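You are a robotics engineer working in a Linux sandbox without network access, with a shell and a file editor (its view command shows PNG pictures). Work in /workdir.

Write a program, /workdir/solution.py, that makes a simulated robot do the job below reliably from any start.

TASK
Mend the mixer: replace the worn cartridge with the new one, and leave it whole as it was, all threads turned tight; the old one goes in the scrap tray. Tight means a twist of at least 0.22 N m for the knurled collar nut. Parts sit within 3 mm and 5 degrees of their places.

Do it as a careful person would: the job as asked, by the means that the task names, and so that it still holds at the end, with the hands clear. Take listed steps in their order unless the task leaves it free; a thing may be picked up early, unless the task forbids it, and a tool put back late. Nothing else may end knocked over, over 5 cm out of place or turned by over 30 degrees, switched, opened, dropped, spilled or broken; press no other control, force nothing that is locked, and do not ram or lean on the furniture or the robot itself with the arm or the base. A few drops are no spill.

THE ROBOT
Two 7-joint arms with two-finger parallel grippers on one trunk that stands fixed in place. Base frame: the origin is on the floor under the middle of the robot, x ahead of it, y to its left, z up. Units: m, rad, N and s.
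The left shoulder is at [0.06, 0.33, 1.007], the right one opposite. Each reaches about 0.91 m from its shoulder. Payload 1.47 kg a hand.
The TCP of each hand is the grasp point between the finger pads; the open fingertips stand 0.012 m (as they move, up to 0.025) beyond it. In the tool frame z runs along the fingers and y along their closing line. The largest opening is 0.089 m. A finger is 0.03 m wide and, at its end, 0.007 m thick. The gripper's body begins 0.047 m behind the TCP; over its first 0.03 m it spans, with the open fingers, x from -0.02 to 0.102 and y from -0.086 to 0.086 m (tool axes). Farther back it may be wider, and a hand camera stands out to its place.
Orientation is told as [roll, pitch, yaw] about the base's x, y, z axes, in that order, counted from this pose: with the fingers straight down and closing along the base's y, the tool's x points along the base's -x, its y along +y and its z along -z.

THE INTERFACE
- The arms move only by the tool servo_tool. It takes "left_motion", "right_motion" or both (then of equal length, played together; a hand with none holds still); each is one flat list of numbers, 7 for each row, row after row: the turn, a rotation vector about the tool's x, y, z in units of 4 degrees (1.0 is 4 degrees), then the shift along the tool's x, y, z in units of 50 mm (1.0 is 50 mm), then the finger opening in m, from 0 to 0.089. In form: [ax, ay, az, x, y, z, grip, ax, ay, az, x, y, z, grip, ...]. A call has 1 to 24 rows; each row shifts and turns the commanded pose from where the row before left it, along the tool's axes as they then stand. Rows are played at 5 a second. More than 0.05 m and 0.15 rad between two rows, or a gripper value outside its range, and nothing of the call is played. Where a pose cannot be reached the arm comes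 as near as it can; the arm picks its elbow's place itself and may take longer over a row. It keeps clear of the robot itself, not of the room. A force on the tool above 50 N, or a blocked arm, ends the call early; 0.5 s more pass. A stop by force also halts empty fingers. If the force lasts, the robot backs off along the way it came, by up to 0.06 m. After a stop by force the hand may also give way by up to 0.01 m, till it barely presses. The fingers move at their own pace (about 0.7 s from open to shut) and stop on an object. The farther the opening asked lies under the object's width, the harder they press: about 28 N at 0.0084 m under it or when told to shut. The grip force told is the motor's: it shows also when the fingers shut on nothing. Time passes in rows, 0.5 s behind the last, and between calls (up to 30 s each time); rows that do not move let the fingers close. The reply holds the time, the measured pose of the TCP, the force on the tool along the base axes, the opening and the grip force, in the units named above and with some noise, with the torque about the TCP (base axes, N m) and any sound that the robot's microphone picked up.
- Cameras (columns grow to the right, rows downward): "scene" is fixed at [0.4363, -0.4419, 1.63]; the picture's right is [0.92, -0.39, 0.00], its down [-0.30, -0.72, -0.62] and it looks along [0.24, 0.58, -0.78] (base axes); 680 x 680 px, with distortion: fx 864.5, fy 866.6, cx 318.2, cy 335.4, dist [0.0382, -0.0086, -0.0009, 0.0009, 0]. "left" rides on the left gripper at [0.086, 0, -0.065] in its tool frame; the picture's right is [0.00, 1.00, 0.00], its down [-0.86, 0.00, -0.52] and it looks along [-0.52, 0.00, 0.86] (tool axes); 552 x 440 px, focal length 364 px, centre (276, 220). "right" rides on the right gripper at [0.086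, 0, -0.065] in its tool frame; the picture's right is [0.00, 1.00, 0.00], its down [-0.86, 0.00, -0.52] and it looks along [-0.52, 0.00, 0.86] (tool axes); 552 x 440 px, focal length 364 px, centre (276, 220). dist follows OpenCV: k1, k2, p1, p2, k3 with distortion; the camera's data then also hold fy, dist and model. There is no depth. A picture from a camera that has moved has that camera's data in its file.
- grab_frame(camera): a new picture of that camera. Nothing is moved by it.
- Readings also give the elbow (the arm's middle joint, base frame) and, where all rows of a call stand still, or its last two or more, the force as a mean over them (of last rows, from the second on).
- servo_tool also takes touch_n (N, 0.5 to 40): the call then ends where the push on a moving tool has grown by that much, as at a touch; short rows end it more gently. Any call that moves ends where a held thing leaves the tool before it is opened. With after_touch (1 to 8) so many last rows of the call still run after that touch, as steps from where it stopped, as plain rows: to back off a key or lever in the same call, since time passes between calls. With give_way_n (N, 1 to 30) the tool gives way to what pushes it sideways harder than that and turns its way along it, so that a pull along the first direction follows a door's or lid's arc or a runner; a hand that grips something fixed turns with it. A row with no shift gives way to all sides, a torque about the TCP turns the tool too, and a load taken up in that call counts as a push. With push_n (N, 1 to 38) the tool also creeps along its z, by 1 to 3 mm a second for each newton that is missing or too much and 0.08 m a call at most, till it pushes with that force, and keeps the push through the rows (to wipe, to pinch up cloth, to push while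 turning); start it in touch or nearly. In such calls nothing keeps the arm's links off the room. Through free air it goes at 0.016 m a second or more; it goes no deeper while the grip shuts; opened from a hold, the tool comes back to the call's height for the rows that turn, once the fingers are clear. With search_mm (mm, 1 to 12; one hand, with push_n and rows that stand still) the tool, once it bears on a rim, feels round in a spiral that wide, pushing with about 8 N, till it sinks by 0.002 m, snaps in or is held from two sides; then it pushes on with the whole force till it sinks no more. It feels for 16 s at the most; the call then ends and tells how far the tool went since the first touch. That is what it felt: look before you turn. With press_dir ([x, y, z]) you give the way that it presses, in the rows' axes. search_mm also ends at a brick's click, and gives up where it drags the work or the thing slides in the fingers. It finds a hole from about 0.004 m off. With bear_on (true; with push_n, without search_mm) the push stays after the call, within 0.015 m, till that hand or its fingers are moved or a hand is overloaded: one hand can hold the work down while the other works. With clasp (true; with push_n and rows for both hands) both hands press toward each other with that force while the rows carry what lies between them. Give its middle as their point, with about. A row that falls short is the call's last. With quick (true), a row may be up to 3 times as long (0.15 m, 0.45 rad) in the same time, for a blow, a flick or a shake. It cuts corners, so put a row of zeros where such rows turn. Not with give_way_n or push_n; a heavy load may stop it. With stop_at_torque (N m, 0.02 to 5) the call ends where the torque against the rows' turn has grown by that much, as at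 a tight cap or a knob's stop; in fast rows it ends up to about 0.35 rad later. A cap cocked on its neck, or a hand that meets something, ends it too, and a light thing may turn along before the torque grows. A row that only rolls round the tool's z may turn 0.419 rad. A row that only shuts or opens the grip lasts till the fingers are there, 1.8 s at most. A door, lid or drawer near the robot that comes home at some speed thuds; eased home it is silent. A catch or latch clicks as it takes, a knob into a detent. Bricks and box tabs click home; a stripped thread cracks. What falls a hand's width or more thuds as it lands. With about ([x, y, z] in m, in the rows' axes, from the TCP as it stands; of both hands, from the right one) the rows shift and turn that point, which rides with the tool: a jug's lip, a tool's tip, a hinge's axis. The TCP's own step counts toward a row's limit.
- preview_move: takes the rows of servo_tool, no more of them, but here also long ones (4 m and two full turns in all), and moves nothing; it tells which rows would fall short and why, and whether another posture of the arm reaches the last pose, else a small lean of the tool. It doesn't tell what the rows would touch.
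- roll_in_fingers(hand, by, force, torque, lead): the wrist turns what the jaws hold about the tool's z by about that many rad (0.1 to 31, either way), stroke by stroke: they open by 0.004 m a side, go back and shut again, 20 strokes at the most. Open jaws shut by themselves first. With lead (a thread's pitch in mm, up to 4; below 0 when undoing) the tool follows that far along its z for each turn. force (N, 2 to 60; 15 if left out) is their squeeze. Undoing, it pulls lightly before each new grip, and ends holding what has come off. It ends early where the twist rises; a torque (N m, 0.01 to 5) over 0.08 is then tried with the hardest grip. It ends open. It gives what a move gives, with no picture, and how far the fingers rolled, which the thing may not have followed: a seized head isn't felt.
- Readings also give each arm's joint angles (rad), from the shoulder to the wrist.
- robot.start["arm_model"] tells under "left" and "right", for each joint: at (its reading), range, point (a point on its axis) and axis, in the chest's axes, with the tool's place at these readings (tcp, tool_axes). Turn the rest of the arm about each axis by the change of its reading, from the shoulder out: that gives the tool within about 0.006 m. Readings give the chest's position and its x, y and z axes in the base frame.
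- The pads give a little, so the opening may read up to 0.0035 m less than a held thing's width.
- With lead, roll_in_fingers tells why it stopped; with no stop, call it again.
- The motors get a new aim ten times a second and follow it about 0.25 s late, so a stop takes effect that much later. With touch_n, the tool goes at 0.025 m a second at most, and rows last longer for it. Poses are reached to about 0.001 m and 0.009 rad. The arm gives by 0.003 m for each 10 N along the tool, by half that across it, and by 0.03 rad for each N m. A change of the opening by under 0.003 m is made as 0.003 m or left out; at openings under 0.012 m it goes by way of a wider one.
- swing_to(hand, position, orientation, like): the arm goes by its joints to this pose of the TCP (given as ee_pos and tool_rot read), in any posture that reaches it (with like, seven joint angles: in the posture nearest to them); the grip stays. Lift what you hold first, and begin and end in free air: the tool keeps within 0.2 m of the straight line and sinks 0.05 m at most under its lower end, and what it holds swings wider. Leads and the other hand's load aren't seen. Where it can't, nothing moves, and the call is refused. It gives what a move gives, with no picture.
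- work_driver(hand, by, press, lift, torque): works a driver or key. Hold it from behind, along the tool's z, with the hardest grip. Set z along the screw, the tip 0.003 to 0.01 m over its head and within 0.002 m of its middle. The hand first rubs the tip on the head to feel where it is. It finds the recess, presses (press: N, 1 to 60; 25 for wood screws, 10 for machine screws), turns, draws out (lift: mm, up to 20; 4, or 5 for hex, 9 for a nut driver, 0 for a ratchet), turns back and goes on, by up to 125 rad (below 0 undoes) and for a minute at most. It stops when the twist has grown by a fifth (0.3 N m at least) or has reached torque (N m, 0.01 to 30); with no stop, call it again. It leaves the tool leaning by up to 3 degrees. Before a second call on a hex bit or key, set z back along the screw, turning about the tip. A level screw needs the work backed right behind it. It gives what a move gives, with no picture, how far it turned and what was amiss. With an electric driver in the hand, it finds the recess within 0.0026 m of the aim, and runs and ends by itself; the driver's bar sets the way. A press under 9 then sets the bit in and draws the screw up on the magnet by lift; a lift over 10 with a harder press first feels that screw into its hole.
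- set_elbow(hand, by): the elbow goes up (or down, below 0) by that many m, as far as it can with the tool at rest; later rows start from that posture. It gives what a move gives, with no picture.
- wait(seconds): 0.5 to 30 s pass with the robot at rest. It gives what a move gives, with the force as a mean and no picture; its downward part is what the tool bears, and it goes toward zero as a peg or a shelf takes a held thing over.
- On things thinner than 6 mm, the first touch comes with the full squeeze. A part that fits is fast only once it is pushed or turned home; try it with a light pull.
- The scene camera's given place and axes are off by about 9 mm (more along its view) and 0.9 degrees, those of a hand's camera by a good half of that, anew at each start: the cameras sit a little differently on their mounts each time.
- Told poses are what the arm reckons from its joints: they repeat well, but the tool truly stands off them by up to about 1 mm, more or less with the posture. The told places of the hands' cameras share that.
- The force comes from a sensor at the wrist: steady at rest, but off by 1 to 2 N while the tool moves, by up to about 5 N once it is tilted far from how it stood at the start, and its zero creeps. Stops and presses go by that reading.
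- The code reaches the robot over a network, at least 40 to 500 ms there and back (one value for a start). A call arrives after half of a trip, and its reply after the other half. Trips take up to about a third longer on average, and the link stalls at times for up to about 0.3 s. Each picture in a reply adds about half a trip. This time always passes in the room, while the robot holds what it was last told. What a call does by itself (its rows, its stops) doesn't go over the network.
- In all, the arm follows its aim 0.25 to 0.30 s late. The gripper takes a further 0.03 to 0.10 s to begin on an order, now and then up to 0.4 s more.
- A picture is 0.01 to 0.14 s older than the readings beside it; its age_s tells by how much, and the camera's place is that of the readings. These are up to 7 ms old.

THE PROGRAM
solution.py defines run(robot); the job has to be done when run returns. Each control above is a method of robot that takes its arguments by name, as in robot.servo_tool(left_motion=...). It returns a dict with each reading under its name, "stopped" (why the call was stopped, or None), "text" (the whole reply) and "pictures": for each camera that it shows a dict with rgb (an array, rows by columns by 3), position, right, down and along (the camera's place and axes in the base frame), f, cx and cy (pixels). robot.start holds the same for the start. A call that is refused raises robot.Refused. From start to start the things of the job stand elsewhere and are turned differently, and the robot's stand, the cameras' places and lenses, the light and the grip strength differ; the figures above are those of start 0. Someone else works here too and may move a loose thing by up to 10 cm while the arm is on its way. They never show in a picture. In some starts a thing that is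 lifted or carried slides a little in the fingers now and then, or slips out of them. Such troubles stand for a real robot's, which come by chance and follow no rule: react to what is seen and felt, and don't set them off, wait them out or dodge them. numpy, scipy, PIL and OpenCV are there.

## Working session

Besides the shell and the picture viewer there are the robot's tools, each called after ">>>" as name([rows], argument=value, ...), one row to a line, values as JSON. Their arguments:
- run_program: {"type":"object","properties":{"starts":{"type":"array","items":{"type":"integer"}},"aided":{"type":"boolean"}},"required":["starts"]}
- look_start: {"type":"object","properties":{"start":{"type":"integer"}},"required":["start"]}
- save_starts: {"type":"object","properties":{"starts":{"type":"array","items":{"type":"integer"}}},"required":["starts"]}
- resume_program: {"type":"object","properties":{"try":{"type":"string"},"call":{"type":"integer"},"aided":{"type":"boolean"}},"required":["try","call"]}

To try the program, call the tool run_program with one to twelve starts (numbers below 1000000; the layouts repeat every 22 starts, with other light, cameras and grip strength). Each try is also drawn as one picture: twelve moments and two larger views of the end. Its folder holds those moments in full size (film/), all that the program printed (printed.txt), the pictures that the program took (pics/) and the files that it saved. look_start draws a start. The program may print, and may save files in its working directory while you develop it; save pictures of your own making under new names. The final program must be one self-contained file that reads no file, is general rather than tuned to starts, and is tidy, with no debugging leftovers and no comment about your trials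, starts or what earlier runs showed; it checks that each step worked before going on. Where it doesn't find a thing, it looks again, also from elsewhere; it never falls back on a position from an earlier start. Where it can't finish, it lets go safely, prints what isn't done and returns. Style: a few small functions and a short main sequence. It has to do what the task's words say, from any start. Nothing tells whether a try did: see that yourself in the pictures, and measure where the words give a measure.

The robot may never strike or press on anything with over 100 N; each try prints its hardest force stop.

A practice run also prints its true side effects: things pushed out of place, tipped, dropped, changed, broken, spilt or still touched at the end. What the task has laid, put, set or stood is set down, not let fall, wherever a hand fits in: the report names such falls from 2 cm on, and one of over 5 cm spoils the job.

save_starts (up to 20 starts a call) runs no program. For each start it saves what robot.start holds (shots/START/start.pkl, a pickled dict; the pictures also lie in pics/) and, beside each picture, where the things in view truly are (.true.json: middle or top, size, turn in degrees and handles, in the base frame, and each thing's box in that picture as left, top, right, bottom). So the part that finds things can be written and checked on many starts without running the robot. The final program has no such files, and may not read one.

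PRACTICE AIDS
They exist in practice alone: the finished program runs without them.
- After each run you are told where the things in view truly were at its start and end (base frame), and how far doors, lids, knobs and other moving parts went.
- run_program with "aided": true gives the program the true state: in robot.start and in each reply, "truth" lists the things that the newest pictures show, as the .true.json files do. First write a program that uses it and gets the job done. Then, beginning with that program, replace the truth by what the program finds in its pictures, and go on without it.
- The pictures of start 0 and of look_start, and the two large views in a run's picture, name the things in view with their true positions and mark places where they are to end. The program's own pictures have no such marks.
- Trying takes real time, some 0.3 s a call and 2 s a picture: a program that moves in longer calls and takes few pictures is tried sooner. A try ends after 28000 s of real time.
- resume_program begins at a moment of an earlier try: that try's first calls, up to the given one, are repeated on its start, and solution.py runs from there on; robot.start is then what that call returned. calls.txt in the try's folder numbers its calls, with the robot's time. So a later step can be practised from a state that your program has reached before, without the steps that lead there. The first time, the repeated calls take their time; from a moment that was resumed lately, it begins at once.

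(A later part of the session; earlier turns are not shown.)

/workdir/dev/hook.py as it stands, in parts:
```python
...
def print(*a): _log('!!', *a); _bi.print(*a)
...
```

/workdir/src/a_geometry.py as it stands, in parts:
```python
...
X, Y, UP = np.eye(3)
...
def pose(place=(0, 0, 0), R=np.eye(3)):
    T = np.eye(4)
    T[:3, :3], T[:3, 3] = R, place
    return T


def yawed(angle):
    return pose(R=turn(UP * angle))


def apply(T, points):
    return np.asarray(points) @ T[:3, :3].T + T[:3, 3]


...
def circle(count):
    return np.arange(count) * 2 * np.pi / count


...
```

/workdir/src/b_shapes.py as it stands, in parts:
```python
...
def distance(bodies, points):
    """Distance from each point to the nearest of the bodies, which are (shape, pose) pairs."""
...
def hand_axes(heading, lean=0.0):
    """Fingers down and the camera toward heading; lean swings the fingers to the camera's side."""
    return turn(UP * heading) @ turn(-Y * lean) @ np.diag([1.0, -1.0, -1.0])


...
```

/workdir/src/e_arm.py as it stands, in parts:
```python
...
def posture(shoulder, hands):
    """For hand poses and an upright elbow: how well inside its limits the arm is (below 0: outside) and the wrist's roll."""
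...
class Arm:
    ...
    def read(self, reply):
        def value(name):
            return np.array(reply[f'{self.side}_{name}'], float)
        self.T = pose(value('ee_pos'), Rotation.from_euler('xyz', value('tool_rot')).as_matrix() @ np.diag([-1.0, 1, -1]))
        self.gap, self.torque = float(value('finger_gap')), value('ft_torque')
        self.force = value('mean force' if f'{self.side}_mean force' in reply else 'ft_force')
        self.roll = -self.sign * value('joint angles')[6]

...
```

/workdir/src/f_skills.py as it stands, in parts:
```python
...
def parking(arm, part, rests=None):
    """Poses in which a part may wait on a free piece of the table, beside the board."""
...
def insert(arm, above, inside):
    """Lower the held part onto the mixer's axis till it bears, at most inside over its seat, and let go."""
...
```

```bash
cd /workdir; cat src/e_arm.py
```

```text
# ---------------------------------------------------------------- moving

Hold = namedtuple('Hold', 'part pose width')


def posture(shoulder, hands):
    """For hand poses and an upright elbow: how well inside its limits the arm is (below 0: outside) and the wrist's roll."""
    z, flange = hands[..., :3, 2], hands[..., :3, 3] - 0.247 * hands[..., :3, 2]
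    forearm = unit((flange - shoulder) * [1, 1, 0]) - 0.3 * UP
    for _ in range(4):
        offset = unit(forearm - z * (forearm * z).sum(-1, keepdims=True))
        wrist = flange - 0.076 * offset - shoulder
        span, level = np.linalg.norm(wrist, axis=-1), unit(wrist * [1, 1, 0])
        dip = np.arccos(np.clip((span ** 2 + 0.351 ** 2 - 0.298 ** 2) / (2 * span * 0.351), -1, 1)) + 0.22
        slope = (np.arcsin(wrist[..., 2] / span) - dip)[..., None]
        forearm = level * np.cos(slope) + UP * np.sin(slope)
    bend = np.arccos(np.clip((forearm * z).sum(-1), -1, 1))
    swivel = np.arccos(np.clip((unit(np.cross(forearm, z)) * np.cross(UP, level)).sum(-1), -1, 1))
    roll = np.arctan2(-(offset * hands[..., :3, 1]).sum(-1), (offset * hands[..., :3, 0]).sum(-1))
    return np.min([(0.642 - span) * 10, (span - 0.24) * 10, bend - 0.3, 2.7 - bend, 2.0 - swivel], axis=0), roll


def raised(hands, heights):
    hands = np.array(np.broadcast_to(hands, np.broadcast_shapes(np.shape(hands), np.shape(heights) + (4, 4))))
    hands[..., 2, 3] += heights
    return hands


def upper_hull(values):
    """The lowest concave curve over a row of values."""
    n = np.arange(len(values))
    i, j, k = np.meshgrid(n, n, n, indexing='ij')
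    between = values[i] + (values[j] - values[i]) * (k - i) / np.maximum(j - i, 1)
    return np.where((i <= k) & (k <= j), between, -np.inf).max((0, 1))


def glide(start, goal, extra_turns=0, step=0.04, count=None):
    """Hand poses on the straight way from start to goal, both included."""
    z0, z1 = start[:3, 2], goal[:3, 2]
    swing = unit(np.cross(z0, z1)) * np.arccos(np.clip(z0 @ z1, -1, 1))
    roll = bearing((turn(swing) @ start[:3, :3]).T @ goal[:3, 0]) + 2 * np.pi * extra_turns
    way = goal[:3, 3] - start[:3, 3]
    count = count or int(np.ceil(max(np.linalg.norm(way) / step, (np.linalg.norm(swing) + abs(roll)) / 0.13, 1)))
    return np.array([pose(start[:3, 3] + s * way, turn(s * swing) @ start[:3, :3] @ turn(UP * s * roll))
                     for s in np.linspace(0, 1, count + 1)])


class Arm:
    """One arm with its camera: readings, moves that keep clear of the bench, and what the hand holds."""

    def __init__(self, robot, side, bench):
        self.robot, self.side, self.bench = robot, side, bench
        self.sign = 1 if side == 'left' else -1
        self.shoulder = np.array(robot.start['chest position']) + robot.start['arm_model'][side]['point'][0]
        self.grip, self.hold, self.mount = WIDE_OPEN, None, np.zeros(6)
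        self.read(robot.start)

    def read(self, reply):
        def value(name):
            return np.array(reply[f'{self.side}_{name}'], float)
        self.T = pose(value('ee_pos'), Rotation.from_euler('xyz', value('tool_rot')).as_matrix() @ np.diag([-1.0, 1, -1]))
        self.gap, self.torque = float(value('finger_gap')), value('ft_torque')
        self.force = value('mean force' if f'{self.side}_mean force' in reply else 'ft_force')
        self.roll = -self.sign * value('joint angles')[6]

    def play(self, steps, **options):
        """Play steps of (turn, shift) in the tool's axes. True if something stopped them."""
        rows = np.c_[np.array(steps, float) / np.repeat([np.radians(4), 0.05], 3), np.full(len(steps), self.grip)]
        for first in range(0, len(rows), 24):
            reply = self.robot.servo_tool(**{f'{self.side}_motion': rows[first:first + 24].ravel().tolist()}, **options)
            self.read(reply)
            self.check_hold()
            if reply['stopped']:
                return True
        return False

    def check_hold(self):
        if self.hold and self.gap < self.hold.width - 0.005:
            part, self.hold = self.hold.part, None
            self.bench.lose(part, self.T[:3, 3])
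            self.jaws(WIDE_OPEN if self.room(self.T, WIDE_OPEN) > 0.005 else 0.04)
            raise Setback(f'the {part.name} slipped out of the fingers')

    def follow(self, hands, **options):
        steps = [inverse(a) @ b for a, b in zip(hands, hands[1:])]
        return self.play([np.r_[rotvec(step[:3, :3]), step[:3, 3]] for step in steps], **options)

    def move(self, goal, step=0.03, **options):
        return self.follow(glide(self.T, goal, step=step), **options)

    def settle(self, goal):
        for _ in range(3):
            off = inverse(self.T) @ goal
            if np.linalg.norm(off[:3, 3]) < 0.0005 and np.linalg.norm(rotvec(off[:3, :3])) < 0.01:
                break
            self.move(goal)

    def spin(self, angle, step=0.4, advance=0.0, **options):
        """Roll about the tool's own z, advancing along it."""
        count = int(np.ceil(abs(angle) / step))
        return self.play([np.array([0, 0, angle, 0, 0, advance]) / count] * count, **options)

    def rest(self, rows=3, **options):
        return self.play(np.zeros((rows, 6)), **options)

    def jaws(self, opening):
        self.grip = float(min(opening, WIDE_OPEN))
        self.rest(1)

    def look(self):
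        self.rest(1)
        picture = self.robot.grab_frame(camera=self.side)['pictures'][self.side]
        return View(picture, self.mount, [(fingers(self.gap), self.T)])

    def balls(self, gap=None):
        balls = hand_balls(self.gap if gap is None else gap)
        if self.hold:
            corners = apply(self.hold.pose, self.hold.part.corners[::2])
            balls = np.r_[balls, np.c_[corners, np.zeros(len(corners))]]
        return balls

    def room(self, hands, gap=None, without=None):
        return self.bench.clearance(hands, self.balls(gap), without)

    def ease(self, hands):
        """How well inside the arm's limits these hand poses lie; below 0 they are out of reach."""
        margin, roll = posture(self.shoulder, hands)
        return np.minimum(margin, 2.7 - np.abs(roll))

    def arch(self, start, goal, roll):
        """A way from start to goal that rises just enough to clear everything, and the wrist's roll at its end."""
        rolls = np.unwrap(posture(self.shoulder, glide(start, goal))[1])
        end = roll + wrap(rolls[0] - roll) + rolls[-1] - rolls[0]
        turns = -round(end / (2 * np.pi))
        line, balls = glide(start, goal, turns), self.balls()
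        line = glide(start, goal, turns, count=max(len(line), int(np.linalg.norm(goal[:3, 3] - start[:3, 3]) / 0.02), 3))
        lifts = np.arange(0, 0.3, 0.0125)
        lowest = (line[:, 2, :3] @ balls[:, :3].T - balls[:, 3]).min(1) + line[:, 2, 3]
        floor = self.bench.cruise_level() if self.bench.tap is not None else -np.inf
        clear = (self.room(raised(line, lifts[:, None])) > 0.02) & (lowest + lifts[:, None] > floor)
        line = raised(line, upper_hull(lifts[clear.argmax(0)]))
        hands = np.concatenate([glide(start, line[0], step=0.02), line[1:-1], glide(line[-1], goal, step=0.02)])
        return hands, end + 2 * np.pi * turns

    def route(self, goal):
        """Hand poses from here to goal that are in reach and clear, or None."""
        here = self.T
        between = pose(self.shoulder + [0.42, -0.08 * self.sign, 0.03], hand_axes(0))
        room, reach = min(self.room(np.array([here, goal])).min() - 0.002, 0.012), min(posture(self.shoulder, here)[0] - 0.05, -0.02)
        for stops in ([], [here @ pose(-0.08 * UP)], [pose(here[:3, 3], goal[:3, :3])], [pose(goal[:3, 3], here[:3, :3])],
                      [between], [here @ pose(-0.1 * UP), between, goal @ pose(-0.08 * UP)]):
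            hands, roll = [here], self.roll
            for stop in stops + [goal]:
                leg, roll = self.arch(hands[-1], stop, roll)
                hands += list(leg[1:])
            if posture(self.shoulder, np.array(hands))[0].min() > reach and self.room(np.array(hands)).min() > room:
                return hands
        return None

    def travel(self, goal):
        hands = self.route(goal)
        if hands is None:
            raise Setback('there is no clear way for the arm')
        kept = hands[:1]
        for hand, following in zip(hands[1:], hands[2:] + [None]):
            skip = None if following is None else inverse(kept[-1]) @ following
            if skip is None or np.linalg.norm(skip[:3, 3]) > 0.041 or np.linalg.norm(rotvec(skip[:3, :3])) > 0.14:
                kept += list(glide(kept[-1], hand, step=0.045)[1:])
        stopped = self.follow(kept)
        off = inverse(self.T) @ goal
        if stopped or np.linalg.norm(off[:3, 3]) > 0.015 or np.linalg.norm(rotvec(off[:3, :3])) > 0.1:
            raise Setback('the arm did not arrive')

    def withdraw(self):
        self.travel(pose(self.shoulder + [0.33, 0.05 * self.sign, 0.1], hand_axes(0)))

    def look_at(self, target, far, unlike=None):
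        """Take a picture of a point from about far away; with unlike, from another side than that view."""
        options = [(heading, lean, far * more) for heading in circle(18) for lean in (-0.5, -0.2, 0.1, 0.35, 0.6, 0.85) for more in (1, 1.3, 1.7)]
        hands = np.array([pose(target, hand_axes(h, lean)) @ pose(-CAMERA_AT - CAMERA_ALONG * d) for h, lean, d in options])
        eyes = hands[:, :3, 3] + hands[:, :3, :3] @ CAMERA_AT
        _, leans, fars = np.array(options).T
        cost = 0.15 * np.abs(posture(self.shoulder, hands)[1] - self.roll) + np.abs(leans - 0.15) + 2 * np.log(fars / far)
        if unlike is not None:
            cost += 6 * (0.6 - np.linalg.norm(unit(eyes - target) - unit(unlike.eye - target), axis=1)).clip(0)
        sight = target + np.linspace(0.15, 1, 30)[:, None, None] * (eyes - target)
        if self.bench.tap is not None and np.linalg.norm(target[:2] - self.bench.tap[:2, 3]) > 0.03:
            cost += 1.5 * (distance(self.bench.blockers()[:1], sight).min(0) < 0.02)
        usable = (self.ease(hands) > 0.02) & (self.room(hands) > 0.035)
        for i in [i for i in np.argsort(cost) if usable[i]][:8]:
            if self.route(hands[i]) is not None:
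                self.travel(hands[i])
                return self.look()
        raise Setback('there is no place to look from')
```

```bash
cd /workdir; cat src/f_skills.py
```

```text
# ---------------------------------------------------------------- finding things

WHOLE = (MIXER[:2] + MIXER[3:4] + BOARD[:1]
         + [barrel(0.0253, NUT.seat, NUT.seat + 0.0195, rims=LOW_RIM), barrel(0.024, LEVER.seat, LEVER.seat + 0.032, rims=NO_RIM),
            barrel(0.024, LEVER.seat + 0.032, LEVER.seat + 0.0355, 0.0212, TOP_RIM)])


def spot_mixer(views):
    """The mixer's rough frame from two views, by its golden nut and its outline, or None."""
    found = []
    for pixels in itertools.product(*(view.blobs(gold) for view in views)):
        nut, miss = meeting_point(views, pixels)
        if miss < 0.015:
            guesses = [pose(nut - UP * (NUT.seat + 0.012)) @ yawed(angle) for angle in circle(90)]
            _, T = max((match(WHOLE, T, views[0], 24) for T in guesses), key=lambda entry: entry[0])
            fits = [fit(WHOLE, T, [view], ([0.02, 0.02, 0.05], 0.02), 12) for view in views[:1]]
            found.append((agreement(WHOLE, fits[0], views[0]), pose(fits[0][:3, 3]) @ yawed(bearing(fits[0][:3, 0]))))
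    support, T = max(found, key=lambda entry: entry[0], default=(0, None))
    return T if support > SEEN else None


def survey(arm):
    """Find the mixer, learn how the arm's camera is mounted, and measure where the mixer stands."""
    bench, views = arm.bench, []
    for ahead, aside in [(0.62, -0.2), (0.62, 0.1), (0.62, -0.5), (0.45, -0.2), (0.7, -0.3)]:
        for heading in (2.3, -2.3):
            target = arm.shoulder + [ahead, aside, -0.18]
            arm.travel(pose(target, hand_axes(bearing(target - arm.shoulder) + heading, -0.1)) @ pose(-CAMERA_AT - CAMERA_ALONG * 0.4))
            views.append(arm.look())
        bench.tap = spot_mixer(views[-2:])
        if bench.tap is not None:
            break
    else:
        raise Setback('the mixer is nowhere to be seen')
    bench.places = {part: bench.seat(part) for part in (LEVER, NUT)}
    nut, out = apply(bench.tap, UP * (NUT.seat + 0.012)), bearing(bench.tap[:3, 3] - arm.shoulder)
    for heading, lean in [(-2.3, -0.55), (-0.9, 0.35), (0.9, 0.35)]:
        arm.travel(pose(nut, hand_axes(out + heading, lean)) @ pose(-CAMERA_AT - CAMERA_ALONG * 0.25))
        views.append(arm.look())
    for heading in (2.36, 0.79, -0.79, -2.36):
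        arm.travel(pose(nut + UP * 0.1, hand_axes(out + heading)))
        views.append(arm.look())
    arm.mount = calibrate(views)
    T = bench.tap
    for reach in (20, 8):
        T = fit(WHOLE, T, views[-9:], ([1e-4, 1e-4, 0.05], 0.02), reach)
    T = fit(WHOLE[4:] + [SLAB], T, views[-4:], ([1e-4, 1e-4, 0.01], [0.002, 0.002, 1e-4]), 4)
    if np.median([agreement(WHOLE, T, view) for view in views[-9:]]) < SEEN:
        bench.tap = None
        raise Setback('the mixer could not be measured')
    bench.tap = T
    bench.places = {LEVER: bench.refit(LEVER, bench.seat(LEVER), views[-7:], 4)[0], NUT: bench.seat(NUT), WORN: bench.seat(WORN)}
    for part in (NEW, TRAY):
        sightings = [T for view in views[-9:-7] for T in bench.candidates(part, view)[:1]]
        if sightings:
            bench.places[part] = sightings[0]
    return views


def sweep(bench, part):
    """Points to look at for a part: where it was last, then ever farther round it."""
    last = apply(bench.places[part], part.middle) if part in bench.places else bench.hints.get(part, apply(bench.tap, [-0.05, 0.2, 0.03]))
    points = [apply(bench.tap, [x, y, 0.03]) for x in (-0.1, 0.07) for y in np.arange(-0.4, 0.6, 0.16)]
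    return [last, last] + sorted(points, key=lambda point: np.linalg.norm(point - last))


def locate(arm, part):
    """Find a part in two pictures from different sides, searching the bench if need be. Gives those views."""
    bench, first = arm.bench, None
    for point in sweep(bench, part):
        try:
            first = arm.look_at(point, 0.27, unlike=first)
            guesses = bench.candidates(part, first)
            while guesses:
                second = arm.look_at(apply(guesses[0], part.middle), 0.22, unlike=first)
                guesses += bench.candidates(part, second) if bench.refit(part, guesses[0], [first, second])[1] < SURE else []
                T, support = max((bench.refit(part, T, [first, second]) for T in guesses), key=lambda entry: entry[1])
                if support > SEEN:
                    bench.places[part] = T
                    return [first, second]
                break
        except Setback:
            if arm.hold:
                raise
    bench.lose(part, sweep(bench, part)[0])
    raise Setback(f'the {part.name} is nowhere to be seen')


def inspect(arm):
    """See how the held part sits in the fingers now. Gives its pose in the base frame."""
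    part, held, width = arm.hold
    view, others, R = arm.look(), arm.bench.blockers(), arm.T[:3, :3]
    down, pivot = unit(-UP + R[:, 1] * R[2, 1]), arm.T @ pose(UP * (tip_reach(width) - 0.008))
    spread = ([0.01, 0.15, 0.01] if part is not LEVER else [0.05, 0.15, 0.1], [0.004, 0.001, 0.004], R)
    best, support = arm.T @ held, 0.0
    for swings in ([0], [-0.2, 0.2], [-0.4, 0.4, -0.7, 0.7]):
        for swing, slide in itertools.product(swings, np.arange(0, 0.016, 0.003)):
            guess = pose(down * slide) @ pivot @ pose(R=turn(Y * swing)) @ inverse(pivot) @ arm.T @ held
            T = fit(part.shape, guess, [view], spread, 10, others)
            score = agreement(part.shape, T, view, others) - slide - 0.05 * abs(swing)
            if score > support:
                best, support = T, score
        if support > SURE:
            break
    if support > LIKELY:
        arm.hold = Hold(part, inverse(arm.T) @ best, width)
    return arm.T @ arm.hold.pose


# ---------------------------------------------------------------- taking and putting

def placings(arm, held, width, goals):
    """Hand poses that bring a part held like this to one of the goal poses, and their costs."""
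    hands = np.array(goals) @ inverse(held)
    cost = np.full(len(hands), np.inf)
    ease = np.minimum(arm.ease(hands), arm.ease(raised(hands, 0.055)))
    fine = ease > 0
    if fine.any():
        room = np.min([arm.bench.clearance(hands[fine], hand_balls(gap)[48:]) for gap in (width + 0.016,)], axis=0)
        tips = arm.bench.clearance(hands[fine], hand_balls(width + 0.016)[:48])
        lean = np.arccos(np.clip(-hands[fine, 2, 2], -1, 1))
        cost[fine] = np.where((room > 0.006) & (tips > 0.0005), 0.5 * lean + 30 * (0.025 - room).clip(0) + 2 * (0.25 - ease[fine]).clip(0), np.inf)
    return hands, cost


def back_off(hand, gap, level):
    """The pose back along the fingers from which a grasp is approached."""
    rise = level - (hand[2, 3] + tip_reach(gap) * hand[2, 2])
    return hand @ pose(-UP * np.clip(rise / max(-hand[2, 2], 0.3), 0.06, 0.11))


def choose_grasps(arm, part, goals):
    """The grasps, best first, with which the arm can take a part where it lies and bring it to a goal."""
    bench, T = arm.bench, arm.bench.places.pop(part)
    found = []
    try:
        for grasp in part.grasps:
            hand = T @ grasp.pose
            if hand[2, 2] < -0.35 and abs(hand[2, 1]) < 0.5:
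                found.append((grasp, hand, back_off(hand, grasp.width, bench.cruise_level())))
        hands, befores = (np.array([entry[i] for entry in found]).reshape(-1, 4, 4) for i in (1, 2))
        ease = np.min([arm.ease(h) for h in (hands, befores, raised(hands, 0.045))], axis=0)
        options = []
        for (grasp, hand, before), margin in zip(found, ease):
            if margin > 0:
                cost = grasp.cost + np.arccos(np.clip(-hand[2, 2], -1, 1)) + 2 * abs(hand[2, 1]) + 2 * max(0.25 - margin, 0)
                options.append((cost + 0.03 * abs(posture(arm.shoulder, hand)[1] - arm.roll), grasp, hand, before))
        ranked = []
        for cost, grasp, hand, before in sorted(options, key=lambda option: option[0]):
            if len(ranked) >= 5 and cost > ranked[4][0]:
                break
            way = glide(before, hand, count=5)
            balls = np.r_[hand_balls(grasp.width + 0.02), hand_balls(grasp.width)[:12]]
            room = bench.clearance(way, balls).min()
            if room > 0.001:
                cost += 30 * max(0.012 - room, 0) + placings(arm, inverse(grasp.pose), grasp.width, goals)[1].min()
                if np.isfinite(cost):
                    ranked = sorted(ranked + [(cost, grasp)], key=lambda entry: entry[0])
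    finally:
        bench.places[part] = T
    return [grasp for _, grasp in ranked[:5]]


def close_on(arm, width):
    """Shut the fingers on a thing and let the hand give way to it. Gives the shift that this took."""
    arm.rest()
    unloaded, before = arm.force, arm.T[:3, 3]
    arm.jaws(0)
    if not width - 0.004 < arm.gap < width + 0.005:
        found = arm.gap
        arm.jaws(width + 0.02)
        raise Setback(f'the fingers closed to {found * 1000:.0f} mm instead of {width * 1000:.0f} mm')
    for _ in range(3):
        arm.rest()
        push = arm.T[:3, 1] * ((arm.force - unloaded) @ arm.T[:3, 1])
        if np.linalg.norm(push) < 2:
            break
        arm.move(pose(push * 0.00022) @ arm.T)
    return arm.T[:3, 3] - before


def take(arm, part, goals, views=()):
    """Pick a part up from where it was last seen, in a way that suits one of the goal poses."""
    bench = arm.bench
    for grasp in choose_grasps(arm, part, goals):
        before = back_off(bench.places[part] @ grasp.pose, grasp.width, bench.cruise_level())
        if arm.route(before) is not None:
            break
    else:
        raise Setback(f'the {part.name} cannot be taken as it lies')
    arm.travel(before)
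    T = bench.places[part]
    if views:
        T, support = bench.refit(part, T, [*views, arm.look()], 6)
        if support < LIKELY:
            raise Setback(f'the {part.name} is no longer where it was')
    arm.jaws(grasp.width + 0.02)
    hand = T @ grasp.pose
    arm.move(hand @ pose(-UP * 0.05))
    if arm.move(hand, step=0.005, touch_n=4) and np.linalg.norm(arm.T[:3, 3] - hand[:3, 3]) > 0.005:
        arm.move(before)
        raise Setback(f'the fingers met something on their way to the {part.name}')
    arm.settle(pose(arm.T[:3, 2] * ((arm.T[:3, 3] - hand[:3, 3]) @ arm.T[:3, 2])) @ hand)
    try:
        close_on(arm, grasp.width)
    except Setback:
        arm.move(before)
        raise
    rise = 0.02 if not bench.on_axis(part) else (RIM if part.shape[0] is CARTRIDGE[0] else STEM_TOP) + 0.008 + bench.tap[2, 3] - T[2, 3]
    held = inverse(arm.T) @ bench.places.pop(part)
    arm.hold = Hold(part, pose(-Y * apply(held, apply(grasp.pose, UP * 0.015))[1]) @ inverse(arm.T) @ T, grasp.width)
    lift(arm, max(rise, 0.02))


def lift(arm, rise):
    """Lift what the hand holds, but not by force."""
    start = arm.T
    top = raised(start, rise)
    for _ in range(3):
        if not arm.move(top, step=0.004, touch_n=7):
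            return
    arm.move(start, step=0.004, touch_n=7)
    part = arm.hold.part
    release(arm)
    raise Setback(f'the {part.name} does not lift off')


def release(arm):
    """Open the fingers and draw the hand back along them."""
    part, held, width = arm.hold
    arm.hold = None
    arm.bench.places[part] = arm.T @ held
    arm.jaws(width + 0.016)
    top = (apply(held, part.corners)[:, 2]).min()
    arm.move(arm.T @ pose(-UP * np.clip(tip_reach(width) - top + 0.012, 0.03, 0.065)), step=0.015)


def hover(arm, goals, above):
    """Carry the held part to just over the best of the goal poses, and set it straight there. Gives that goal."""
    inspect(arm)
    hands, costs = placings(arm, arm.hold.pose, arm.hold.width, goals)
    costs += 0.05 * np.abs(posture(arm.shoulder, hands)[1] - arm.roll)
    for i in [i for i in np.argsort(costs) if np.isfinite(costs[i])][:6]:
        if arm.route(raised(hands[i], above + 0.012)) is not None:
            break
    else:
        raise Setback(f'the {arm.hold.part.name} cannot be brought to its place as it is held')
    arm.travel(raised(hands[i], above + 0.012))
    over = raised(goals[i], above)
    for _ in range(3):
        T = inspect(arm)
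        arm.move(over @ inverse(arm.hold.pose), step=0.01)
        arm.settle(over @ inverse(arm.hold.pose))
        if np.linalg.norm((T - over)[:2, 3]) < 0.003 and tilt(inverse(T) @ over) < 0.06:
            break
    return goals[i]


def set_down(arm, goals):
    """Put the held part down gently at one of the goal poses."""
    part = arm.hold.part
    hover(arm, goals, 0.03)
    if not arm.move(raised(arm.T, -0.042), step=0.003, touch_n=2.5):
        arm.move(raised(arm.T, 0.042))
        raise Setback(f'there is nothing under the {part.name} to set it on')
    release(arm)


def bare(bench, point, view):
    """Whether the picture shows plain table round a point."""
    ring = [point + radius * turn(UP * angle)[:, 0] for radius in np.linspace(0.005, 0.06, 12) for angle in circle(40)]
    pixels = view.project(np.array(ring))
    if (pixels < 2).any() or (pixels > view.size - 3).any():
        return False
    columns, rows = pixels.astype(int).T
    colours = view.smooth[rows, columns]
    tints = colours / colours.sum(1, keepdims=True).clip(0.05)
    odd = (np.abs(tints - np.median(tints, axis=0)).max(1) > 0.04) | (view.tensor[rows, columns][:, ::2].sum(1) > view.grain + 6)
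    return odd.mean() < 0.08


def parking(arm, part, rests=None):
    """Poses in which a part may wait on a free piece of the table, beside the board."""
    bench = arm.bench
    spots = [apply(bench.tap, [x, y, 0]) for y in (0.37, 0.44) for x in (-0.08, 0.0, 0.06)]
    others = [(p.shape, T) for p, T in bench.places.items() if p is not part]
    room = distance(others, np.array(spots) + UP * 0.01).clip(0, 0.11)
    spot = spots[np.argmax(room - 0.001 * np.arange(len(spots)))]
    return [pose(spot) @ yawed(angle) @ rest for rest in rests or part.rests[0][:1] for angle in circle(24)]


def insert(arm, above, inside):
    """Lower the held part onto the mixer's axis till it bears, at most inside over its seat, and let go."""
    bench, part = arm.bench, arm.hold.part
    goal = hover(arm, seats(bench, part), above)
    arm.move(raised(arm.T, bench.seat(part)[2, 3] - 0.004 - goal[2, 3] - above), step=0.003, touch_n=4)
    for _ in range(3):
        if bench.above_seat(part, inspect(arm)) < inside:
            return
        arm.rest(push_n=8, search_mm=5, press_dir=(-arm.T[2, :3]).tolist())
    if bench.above_seat(part, inspect(arm)) >= inside:
        lift(arm, above)
        raise Setback(f'the {part.name} does not go in')


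def seats(bench, part):
    """The poses on the mixer at which the fingers can let a part go."""
    above = {NEW: 0.012, NUT: 0.007, LEVER: 0.0}[part]
    return [bench.seat(part, spin, above) for spin in part.spins]
```

```bash
cd /workdir; cat src/g_job.py
```

```text
# ---------------------------------------------------------------- the job

def over_axis(arm, z, roll):
    """The upright hand pose on the mixer's axis, at a height over the table and with this roll of the wrist."""
    return pose(apply(arm.bench.tap, UP * z), hand_axes(bearing(arm.bench.tap[:3, 3] - arm.shoulder) - roll))


def reach_round(arm, tips, width, roll):
    """Bring the open fingers down round the mixer's column, so that shut their tips are at the height tips."""
    hand = over_axis(arm, tips + tip_reach(width), roll)
    arm.travel(over_axis(arm, STEM_TOP + 0.048, roll))
    arm.jaws(width + 0.016)
    arm.settle(pose([*hand[:2, 3], arm.T[2, 3]], hand[:3, :3]))
    if arm.move(hand, step=0.005, touch_n=4) and arm.T[2, 3] > hand[2, 3] + 0.004:
        leave_column(arm)
        raise Setback('the fingers met something on the mixer')


def leave_column(arm):
    arm.move(raised(arm.T, arm.bench.tap[2, 3] + STEM_TOP + 0.045 - arm.T[2, 3]), step=0.02)


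def grip_nut(arm, above, roll):
    """Turn the open hand to this roll and take hold of the nut anew. The grip also shows where the axis is."""
    arm.jaws(NUT_WIDTH + 0.014)
    hand = over_axis(arm, NUT.seat + above + 0.003 + tip_reach(NUT_WIDTH), roll)
    if abs(roll - posture(arm.shoulder, arm.T)[1]) > 0.1:
        arm.spin(roll - posture(arm.shoulder, arm.T)[1])
    arm.settle(hand)
    close_on(arm, NUT_WIDTH)
    across = arm.T[:3, 1] * [1, 1, 0]
    arm.bench.tap = pose(0.5 * across * ((arm.T - hand)[:3, 3] @ across)) @ arm.bench.tap


def unscrew(arm):
    """Turn the nut off its thread; the hand ends up holding it clear of the stem."""
    bench = arm.bench
    above = float(np.clip(bench.above_seat(NUT), 0, 0.007))
    reach_round(arm, NUT.seat + above + 0.003, NUT_WIDTH, STROKE / 2 - np.pi / 2)
    grip_nut(arm, above, STROKE / 2 - np.pi / 2)
    for _ in range(12):
        grip_nut(arm, above, STROKE / 2)
        arm.spin(-STROKE, advance=-PITCH * STROKE / (2 * np.pi))
        above = min(above + PITCH * STROKE / (2 * np.pi), 0.008)
        bench.places[NUT] = bench.seat(NUT, above=above)
        if above > 0.005 and comes_off(arm):
            arm.hold = Hold(NUT, inverse(arm.T) @ raised(bench.places.pop(NUT), PULL), NUT_WIDTH)
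            return lift(arm, STEM_TOP + 0.008 - NUT.seat - above - PULL)
    arm.jaws(NUT_WIDTH + 0.014)
    leave_column(arm)
    raise Setback('the collar nut does not come off')


def comes_off(arm):
    """Try the gripped thing with a light pull."""
    arm.rest()
    start, before = arm.T, arm.force[2]
    held_back = arm.move(raised(start, PULL), step=0.001, touch_n=4)
    if not held_back:
        arm.rest()
    return not held_back and arm.T[2, 3] - start[2, 3] > PULL / 2 and arm.force[2] > before - 3 and arm.force[2] > -8


def screw_on(arm):
    """Run the nut down its thread and tighten it."""
    bench = arm.bench
    left_over = bench.above_seat(NUT)
    reach_round(arm, NUT.seat + 0.004, NUT_WIDTH, -STROKE / 2 + np.pi / 2)
    grip_nut(arm, 0.001, -STROKE / 2 + np.pi / 2)
    for _ in range(14):
        grip_nut(arm, 0.001, -STROKE / 2)
        pace = 0.25 if left_over > 0.004 else 0.1
        stopped = arm.spin(STROKE, step=pace, push_n=4, stop_at_torque=0.17)
        left_over = min(left_over, 0.0065) - PITCH * STROKE / (2 * np.pi)
        if stopped and tighten(arm):
            break
    else:
        stopped = False
    arm.jaws(NUT_WIDTH + 0.014)
    leave_column(arm)
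    bench.places[NUT] = bench.seat(NUT)
    if not stopped:
        raise Setback('the collar nut does not get tight')


def tighten(arm):
    """Turn on slowly with a fresh grip. True if the nut takes the full torque."""
    grip_nut(arm, 0.001, min(posture(arm.shoulder, arm.T)[1], STROKE / 2 - 0.5))
    unloaded = arm.torque[2]
    for _ in range(3):
        if not arm.spin(0.4, step=0.02, stop_at_torque=max(TORQUE - (arm.torque[2] - unloaded), 0.05)):
            return False
        if arm.torque[2] - unloaded > TORQUE - 0.03:
            return True
    return False


def key_in(arm):
    """Turn the cartridge in the bore till its pins drop into their holes, then set its stem square to the mixer."""
    bench = arm.bench
    reach_round(arm, NEW.seat + 0.046, 0.025, -2.0)
    close_on(arm, 0.025)
    stopped = arm.spin(4.0, step=0.06, push_n=4, stop_at_torque=0.08)
    arm.jaws(0.04)
    square = [roll for roll in bearing(bench.tap[:3, 3] - arm.shoulder) - bearing(bench.tap[:3, 0]) + np.arange(-4, 5) * np.pi / 2]
    roll = min(square, key=lambda roll: abs(roll - np.clip(arm.roll, -1.5, 1.5)))
    hand = over_axis(arm, NEW.seat + 0.06 + tip_reach(0), roll)
    arm.move(raised(arm.T, hand[2, 3] - arm.T[2, 3]))
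    arm.spin(roll - posture(arm.shoulder, arm.T)[1] + 1e-3)
    arm.settle(hand)
    try:
        if not stopped:
            raise Setback('the pins of the new cartridge find no holes')
        close_on(arm, 0.009)
        arm.jaws(0.03)
    finally:
        leave_column(arm)
    bench.places[NEW] = bench.seat(NEW)


def measure(arm, part):
    """Look at a part on the mixer from two sides. Gives its height over its seat and its turn."""
    bench, views = arm.bench, []
    arm.jaws(WIDE_OPEN)
    for roll in np.array([1.6, -1.6]) * (1 if arm.roll > 0 else -1):
        arm.travel(over_axis(arm, 0.245, roll))
        views.append(arm.look())
    others, spread = bench.blockers(part), ([0.02, 0.02, 0.05], [0.001, 0.001, 0.002])
    fits = [fit(part.shape, bench.seat(part, above=above), views, spread, 6, others) for above in (0, 0.003, 0.006, 0.01)]
    support, T = max(((np.mean([agreement(part.shape, T, view, others) for view in views]), T) for T in fits), key=lambda entry: entry[0])
    if support < LIKELY:
        bench.lose(part, bench.seat(part)[:3, 3])
        raise Setback(f'the {part.name} does not show on the mixer')
    bench.places[part] = T
    return bench.above_seat(part), bearing((inverse(bench.tap) @ T)[:3, 0])


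def fetch(arm, part, goals, eyes=None):
    """Have the part in the hand: look for it and pick it up, unless it is held already."""
    if arm.hold is None:
        take(arm, part, goals, locate(eyes or arm, part))


def take_lever_off(left):
    if left.hold is None:
        views = () if left.bench.on_axis(LEVER) else locate(left, LEVER)
        if not left.bench.on_axis(LEVER):
            return
        take(left, LEVER, parking(left, LEVER), views)
    set_down(left, parking(left, LEVER))


def take_nut_off(left):
    if left.hold is None:
        if not left.bench.on_axis(NUT):
            locate(left, NUT)
        if not left.bench.on_axis(NUT):
            return
        unscrew(left)
    set_down(left, parking(left, NUT))


def in_tray(bench, part):
    x, y, z = apply(inverse(bench.places[TRAY]) @ bench.places[part], part.middle)
    return max(abs(x), abs(y)) < 0.042 and z < 0.046


def scrap_worn(left, right, known):
    bench = left.bench
    if right.hold is None:
        if not right.mount.any():
            left.withdraw()
            views = [right.look_at(apply(bench.tap, [0, -0.05, 0.05]), 0.3)]
            views += [right.look_at(apply(bench.tap, [0.03, y, 0.05]), far, views[-1]) for y, far in ((-0.1, 0.2), (0, 0.25))]
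            right.mount = calibrate(views, known)
        locate(right, TRAY)
        views = () if bench.on_axis(WORN) else locate(right, WORN)
        if not in_tray(bench, WORN):
            take(right, WORN, tray_places(bench), views)
    if right.hold:
        set_down(right, tray_places(bench))
        right.jaws(WIDE_OPEN)
        locate(right, WORN)
    if not in_tray(bench, WORN):
        raise Setback('the worn cartridge is not in the tray')
    right.withdraw()


def tray_places(bench):
    floor = bench.places[TRAY] @ pose(UP * 0.004)
    return [pose(floor[:3, 3]) @ yawed(angle) @ rests[0] for rests in WORN.rests[:2] for angle in circle(24)]


def put_on(left, part, above, inside):
    """Fetch a part and set it on the mixer, unless it is there already."""
    bench = left.bench
    if left.hold is None:
        left.jaws(WIDE_OPEN)
        views = locate(left, part)
        if bench.on_axis(part) and bench.above_seat(part) < inside and tilt(bench.places[part]) < 0.08:
            return
        take(left, part, seats(bench, part), views)
    insert(left, above, inside)
    if part is LEVER:
        left.rest(6, push_n=15, press_dir=(-left.T[2, :3]).tolist())
    release(left)


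def fit_new(left):
    put_on(left, NEW, RIM + 0.008 - NEW.seat - 0.012, 0.022)
    key_in(left)
    if measure(left, NEW)[0] > 0.002:
        raise Setback('the new cartridge does not sit down')


def fit_nut(left):
    put_on(left, NUT, STEM_TOP + 0.008 - NUT.seat - 0.007, 0.0105)
    screw_on(left)
    if measure(left, NUT)[0] > 0.002:
        raise Setback('the collar nut does not sit down')


def fit_lever(left):
    put_on(left, LEVER, STEM_TOP + 0.008 - LEVER.seat, 0.005)
    above, angle = measure(left, LEVER)
    if above > 0.0025 or abs(angle) > 0.06:
        raise Setback('the lever does not sit as it did')


NUT_WIDTH, STROKE, PULL, TORQUE = 0.0506, 5.0, 0.005, 0.36


def attempt(step, *arguments):
    for tries_left in range(5, -1, -1):
        try:
            return step(*arguments)
        except Setback as setback:
            print(f'{setback}; {"trying again" if tries_left else "giving up"}')
            if not tries_left:
                raise


def run(robot):
    bench = Bench()
    left, right = Arm(robot, 'left', bench), Arm(robot, 'right', bench)
    right.withdraw()
    known = attempt(survey, left)
    attempt(take_lever_off, left)
    attempt(take_nut_off, left)
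    attempt(scrap_worn, left, right, known)
    attempt(fit_new, left)
    attempt(fit_nut, left)
    attempt(fit_lever, left)
    left.withdraw()
```

View /workdir/start0/pics/000_scene.png

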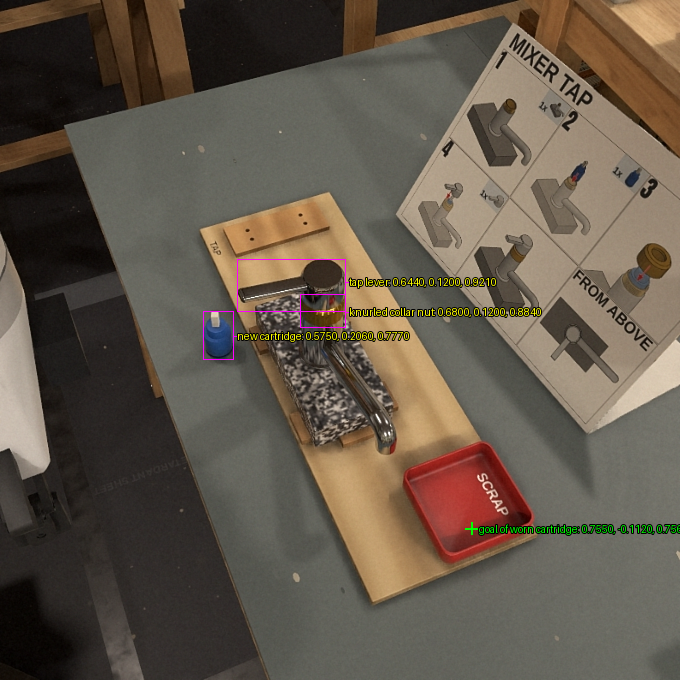

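```bash
cd /workdir; dev/build
```

```text
1406 solution.py
```

>>> run_program(starts=[44], aided=true)

```text
start 44: the program ran to its end; ended at 256 s after 128 calls; force stops 0; side effects: tap collar is still touched; picture: runs/017_start44/film.png
truly, at the start (base frame, m): new cartridge middle [0.575, 0.206, 0.777], turned -23.0 degrees; knurled collar nut middle [0.68, 0.12, 0.884], turned -90.0 degrees; tap lever middle [0.644, 0.12, 0.921], turned -90.0 degrees; scrap tray inside top [0.755, -0.112, 0.756], turned -90.0 degrees
truly, at the end (base frame, m): new cartridge middle [0.575, 0.206, 0.777], turned -23.0 degrees; knurled collar nut middle [0.679, 0.12, 0.945], turned -171.0 degrees; tap lever middle [0.598, 0.488, 0.762], turned -46.0 degrees; worn cartridge middle [0.68, 0.12, 0.889], turned -90.0 degrees; scrap tray inside top [0.755, -0.112, 0.756], turned -90.0 degrees; mixer tap middle [0.68, 0.077, 0.819], turned -90.0 degrees; tap kit board middle [0.715, 0.12, 0.751], turned -90.0 degrees; scrap tray middle [0.755, -0.112, 0.766], turned -90.0 degrees; tap leaflet middle [1.009, 0.139, 0.873], turned -83.0 degrees
the collar nut cannot be brought to its place as it is held; trying again
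the collar nut cannot be brought to its place as it is held; trying again
the collar nut cannot be brought to its place as it is held; trying again
the collar nut cannot be brought to its place as it is held; trying again
the collar nut cannot be brought to its place as it is held; trying again
the collar nut cannot be brought to its place as it is held; giving up
n.py", line 1042, in set_down
    hover(arm, goals, 0.03)
    ~~~~~^^^^^^^^^^^^^^^^^^
  File "solution.py", line 1027, in hover
    raise Setback(f'the {arm.hold.part.name} cannot be brought to its place as it is held')
<run_path>.Setback: the collar nut cannot be brought to its place as it is held
```

```bash
cd /workdir; dev/lg | head -50
```

```text
71 survey[8] tap [0.679 0.1195 0.7393] -0.1 mount [ 2.1 -13.6 4.3 -2.6 -0.2 6.7] ['lever', 'collar nut', 'worn cartridge', 'new cartridge', 'scrap tray'] cpu3.7
92 ~ heard: pop [0.319, 0.546, 0.073, 1.347, -0.201, 1.129, -2.293]
92 take[8] l p[0.6784 0.1195 0.9617] lean11 roll2.29/2.32 g0.0481 
93 inspect[9] lever true [0.644, 0.121, 0.955] y-90 t0 err [ 1.2 -0.9 -0.2] y-89 t1 in hand [31.1 13.1 0.9] sup 0.36 
101 inspect[10] lever true [0.597, 0.489, 0.804] y-46 t1 err [ 0.9 0.6 -1.2] y-45 t2 in hand [31.2 13.4 2.5] sup 0.35 
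114 release[10] l p[0.6188 0.5013 0.8306] lean10 roll2.15/2.07 g0.0640 
139 grip_nut[10] tap [0.6793 0.1196] F[ 0.69 0.54 -0.03] [[0.68, 0.12, 0.884], -90.0, 0] 
151 grip_nut[10] tap [0.6793 0.1197] F[ 0.09 1.12 -0.07] [[0.68, 0.12, 0.884], -90.0, 0] 
165 grip_nut[10] tap [0.6793 0.1197] F[0.22 0.37 0. ] [[0.68, 0.12, 0.885], -163.0, 0] 
183 grip_nut[10] tap [0.6793 0.1198] F[ 0.11 0.06 -0.28] [[0.68, 0.12, 0.886], 123.0, 0] 
196 grip_nut[10] tap [0.6793 0.1198] F[ 0.06 -0.1 0.08] [[0.68, 0.12, 0.887], 50.0, 0] 
210 grip_nut[10] tap [0.6792 0.12 ] F[-0.16 0.03 -0.19] [[0.68, 0.12, 0.889], -23.0, 0] 
228 grip_nut[10] tap [0.6792 0.12 ] F[ 0.3 -0.06 -0.47] [[0.68, 0.12, 0.89], -97.0, 0] 
242 inspect[11] collar true [0.679, 0.12, 0.945] y-171 t0 err [-0.7 -0.2 0.9] y-90 t1 in hand [ 0.2 -0.6 12.5] sup 0.69 
242 !! the collar nut cannot be brought to its place as it is held; trying again
244 inspect[12] collar true [0.679, 0.12, 0.945] y-171 t0 err [-0.7 -0.2 1. ] y-90 t1 in hand [ 0.3 -0.7 12.4] sup 0.69 
244 !! the collar nut cannot be brought to its place as it is held; trying again
247 inspect[13] collar true [0.679, 0.12, 0.945] y-171 t0 err [-0.8 -0.2 1. ] y-90 t1 in hand [ 0.3 -0.7 12.4] sup 0.69 
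247 !! the collar nut cannot be brought to its place as it is held; trying again
249 inspect[14] collar true [0.679, 0.12, 0.945] y-171 t0 err [-0.7 -0.2 1. ] y-90 t1 in hand [ 0.3 -0.7 12.4] sup 0.69 
249 !! the collar nut cannot be brought to its place as it is held; trying again
252 inspect[15] collar true [0.679, 0.12, 0.945] y-171 t0 err [-0.7 -0.2 1. ] y-90 t1 in hand [ 0.3 -0.7 12.4] sup 0.70 
252 !! the collar nut cannot be brought to its place as it is held; trying again
255 inspect[16] collar true [0.679, 0.12, 0.945] y-171 t0 err [-0.7 -0.2 0.9] y-90 t1 in hand [ 0.2 -0.7 12.5] sup 0.69 
255 !! the collar nut cannot be brought to its place as it is held; giving up
255 Traceback (most recent call last):
 File "solution.py", line 1402, in run
 try: _run(robot)
 ~~~~^^^^^^^
 File "solution.py", line 1340, in run
 attempt(take_nut_off, left)
 ~~~~~~~^^^^^^^^^^^^^^^^^^^^
 File "solution.py", line 1327, in attempt
 return step(*arguments)
 File "solution.py", line 1251, in take_nut_off
 set_down(left, parking(left, NUT))
 ~~~~~~~~^^^^^^^^^^^^^^^^^^^^^^^^^^
 File "solution.py", line 1042, in set_down
 hover(arm, goals, 0.03)
 ~~~~~^^^^^^^^^^^^^^^^^^
 File "solution.py", line 1027, in hover
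 raise Setback(f'the {arm.hold.part.name} cannot be brought to its place as it is held')
<run_path>.Setback: the collar nut cannot be brought to its place as it is held

255 END cpu 11
```

View /workdir/runs/017_start44/film.png

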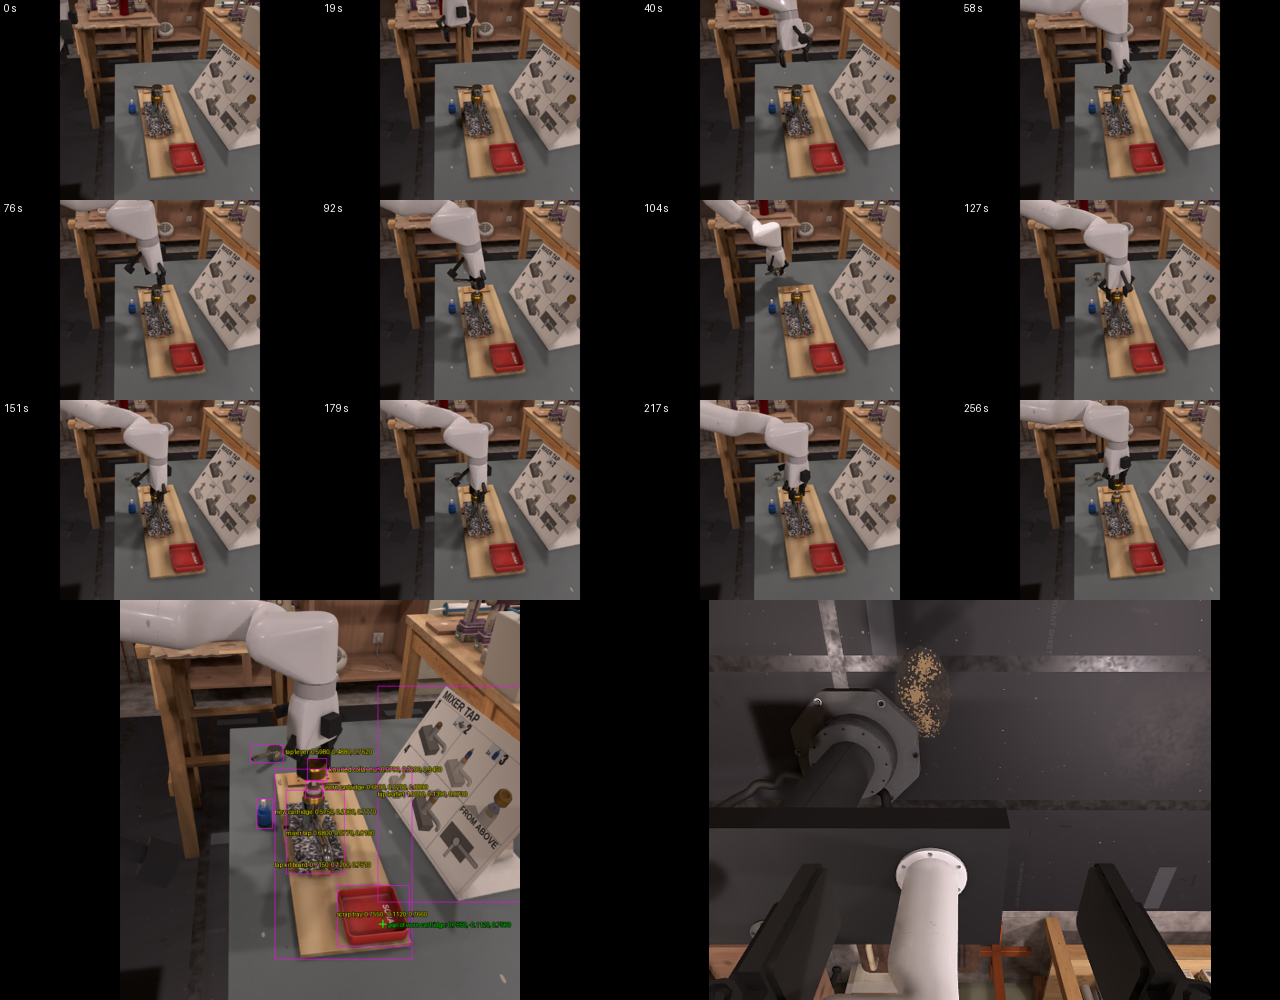

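```bash
cd /workdir; python3 - <<'E'
import re
p='src/f_skills.py'; s=open(p).read()
old=s[s.index("def parking("):s.index("def insert(")]
new='''def parking(arm, part):
    """Poses in which a part may wait on a free piece of the table, beside the board."""
    bench = arm.bench
    spots = apply(bench.tap, [[x, y, 0] for y in (0.36, 0.41, 0.46) for x in (-0.09, -0.045, 0.0, 0.045)])
    others = [(p.shape, T) for p, T in bench.places.items() if p is not part]
    room = distance(others, spots + UP * 0.01).clip(0, 0.09)
    reach = posture(arm.shoulder, np.array([pose(spot + UP * 0.06, hand_axes(0)) for spot in spots]))[0].clip(None, 0.15)
    spot = spots[np.argmax(room + 0.3 * reach - 0.0003 * np.arange(len(spots)))]
    return [pose(spot) @ yawed(angle) @ part.rests[0][0] for angle in circle(24)]


'''
s=s.replace(old,new); open(p,'w').write(s)
E
dev/build; python3 - <<'E'
import os; os.chdir('/tmp')
exec(''.join(open(f'/workdir/src/{n}').read() for n in ['a_geometry.py','b_shapes.py','c_vision.py','d_scene.py','e_arm.py']))
sh=np.array([0.06,0.33,1.007])
for ty in (0.07,0.17):
  for y in (0.36,0.41,0.46): print(ty,y,[round(float(posture(sh,pose((0.68+x,ty+y,0.80),hand_axes(0)))[0]),2) for x in (-0.09,-0.045,0,0.045)])
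E
```

```text
1407 solution.py
0.07 0.36 [0.44, 0.52, 0.62, 0.44]
0.07 0.41 [0.46, 0.54, 0.65, 0.35]
0.07 0.46 [0.49, 0.58, 0.65, 0.22]
0.17 0.36 [0.49, 0.58, 0.65, 0.22]
0.17 0.41 [0.53, 0.62, 0.48, 0.06]
0.17 0.46 [0.58, 0.68, 0.28, -0.13]
```

>>> run_program(starts=[44,45], aided=true)

```text
start 44: the program ran to its end; ended at 986 s after 478 calls; force stops 0; side effects: none; picture: runs/018_start44/film.png
truly, at the start (base frame, m): new cartridge middle [0.575, 0.206, 0.777], turned -23.0 degrees; knurled collar nut middle [0.68, 0.12, 0.884], turned -90.0 degrees; tap lever middle [0.644, 0.12, 0.921], turned -90.0 degrees; scrap tray inside top [0.755, -0.112, 0.756], turned -90.0 degrees
truly, at the end (base frame, m): new cartridge middle [0.575, 0.206, 0.777], turned -23.0 degrees; knurled collar nut middle [0.725, 0.48, 0.752], turned -156.0 degrees; tap lever middle [0.589, 0.478, 0.762], turned -43.0 degrees; worn cartridge middle [0.68, 0.12, 0.889], turned -90.0 degrees; scrap tray inside top [0.755, -0.112, 0.756], turned -90.0 degrees; mixer tap middle [0.68, 0.077, 0.819], turned -90.0 degrees; tap kit board middle [0.715, 0.12, 0.751], turned -90.0 degrees
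the scrap tray is nowhere to be seen; trying again
the scrap tray is nowhere to be seen; trying again
the scrap tray is nowhere to be seen; trying again
the scrap tray is nowhere to be seen; trying again
the scrap tray is nowhere to be seen; trying again
the scrap tray is nowhere to be seen; giving up
~^^^^^^^^^^^^^
  File "solution.py", line 1382, in g
    c0 = _tm.process_time(); r = f(*a, **k)
                                 ~^^^^^^^^^
  File "solution.py", line 866, in locate
    raise Setback(f'the {part.name} is nowhere to be seen')
<run_path>.Setback: the scrap tray is nowhere to be seen

start 45: the program ran to its end; ended at 274 s after 98 calls; force stops 0; side effects: none; picture: runs/018_start45/film.png
truly, at the start (base frame, m): new cartridge middle [0.556, 0.276, 0.758], turned -93.0 degrees; knurled collar nut middle [0.68, 0.07, 0.884], turned -90.0 degrees; tap lever middle [0.644, 0.07, 0.921], turned -90.0 degrees; scrap tray inside top [0.755, -0.162, 0.756], turned -90.0 degrees
truly, at the end (base frame, m): new cartridge middle [0.556, 0.276, 0.758], turned -93.0 degrees; knurled collar nut middle [0.68, 0.07, 0.884], turned -90.0 degrees; tap lever middle [0.644, 0.07, 0.921], turned -90.0 degrees; scrap tray inside top [0.755, -0.162, 0.756], turned -90.0 degrees; mixer tap middle [0.68, 0.026, 0.819], turned -90.0 degrees; tap kit board middle [0.715, 0.07, 0.751], turned -90.0 degrees
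there is no clear way for the arm; trying again
there is no clear way for the arm; trying again
there is no clear way for the arm; trying again
there is no clear way for the arm; trying again
there is no clear way for the arm; trying again
there is no clear way for the arm; giving up
CAMERA_ALONG * 0.4))
    ~~~~~~~~~~^^^^^^^^^^^^^^^^^^^^^^^^^^^^^^^^^^^^^^^^^^^^^^^^^^^^^^^^^^^^^^^^^^^^^^^^^^^^^^^^^^^^^^^^^^^^^^^^^^^^^^^^^^^^^^^^^
  File "solution.py", line 747, in travel
    raise Setback('there is no clear way for the arm')
<run_path>.Setback: there is no clear way for the arm
```

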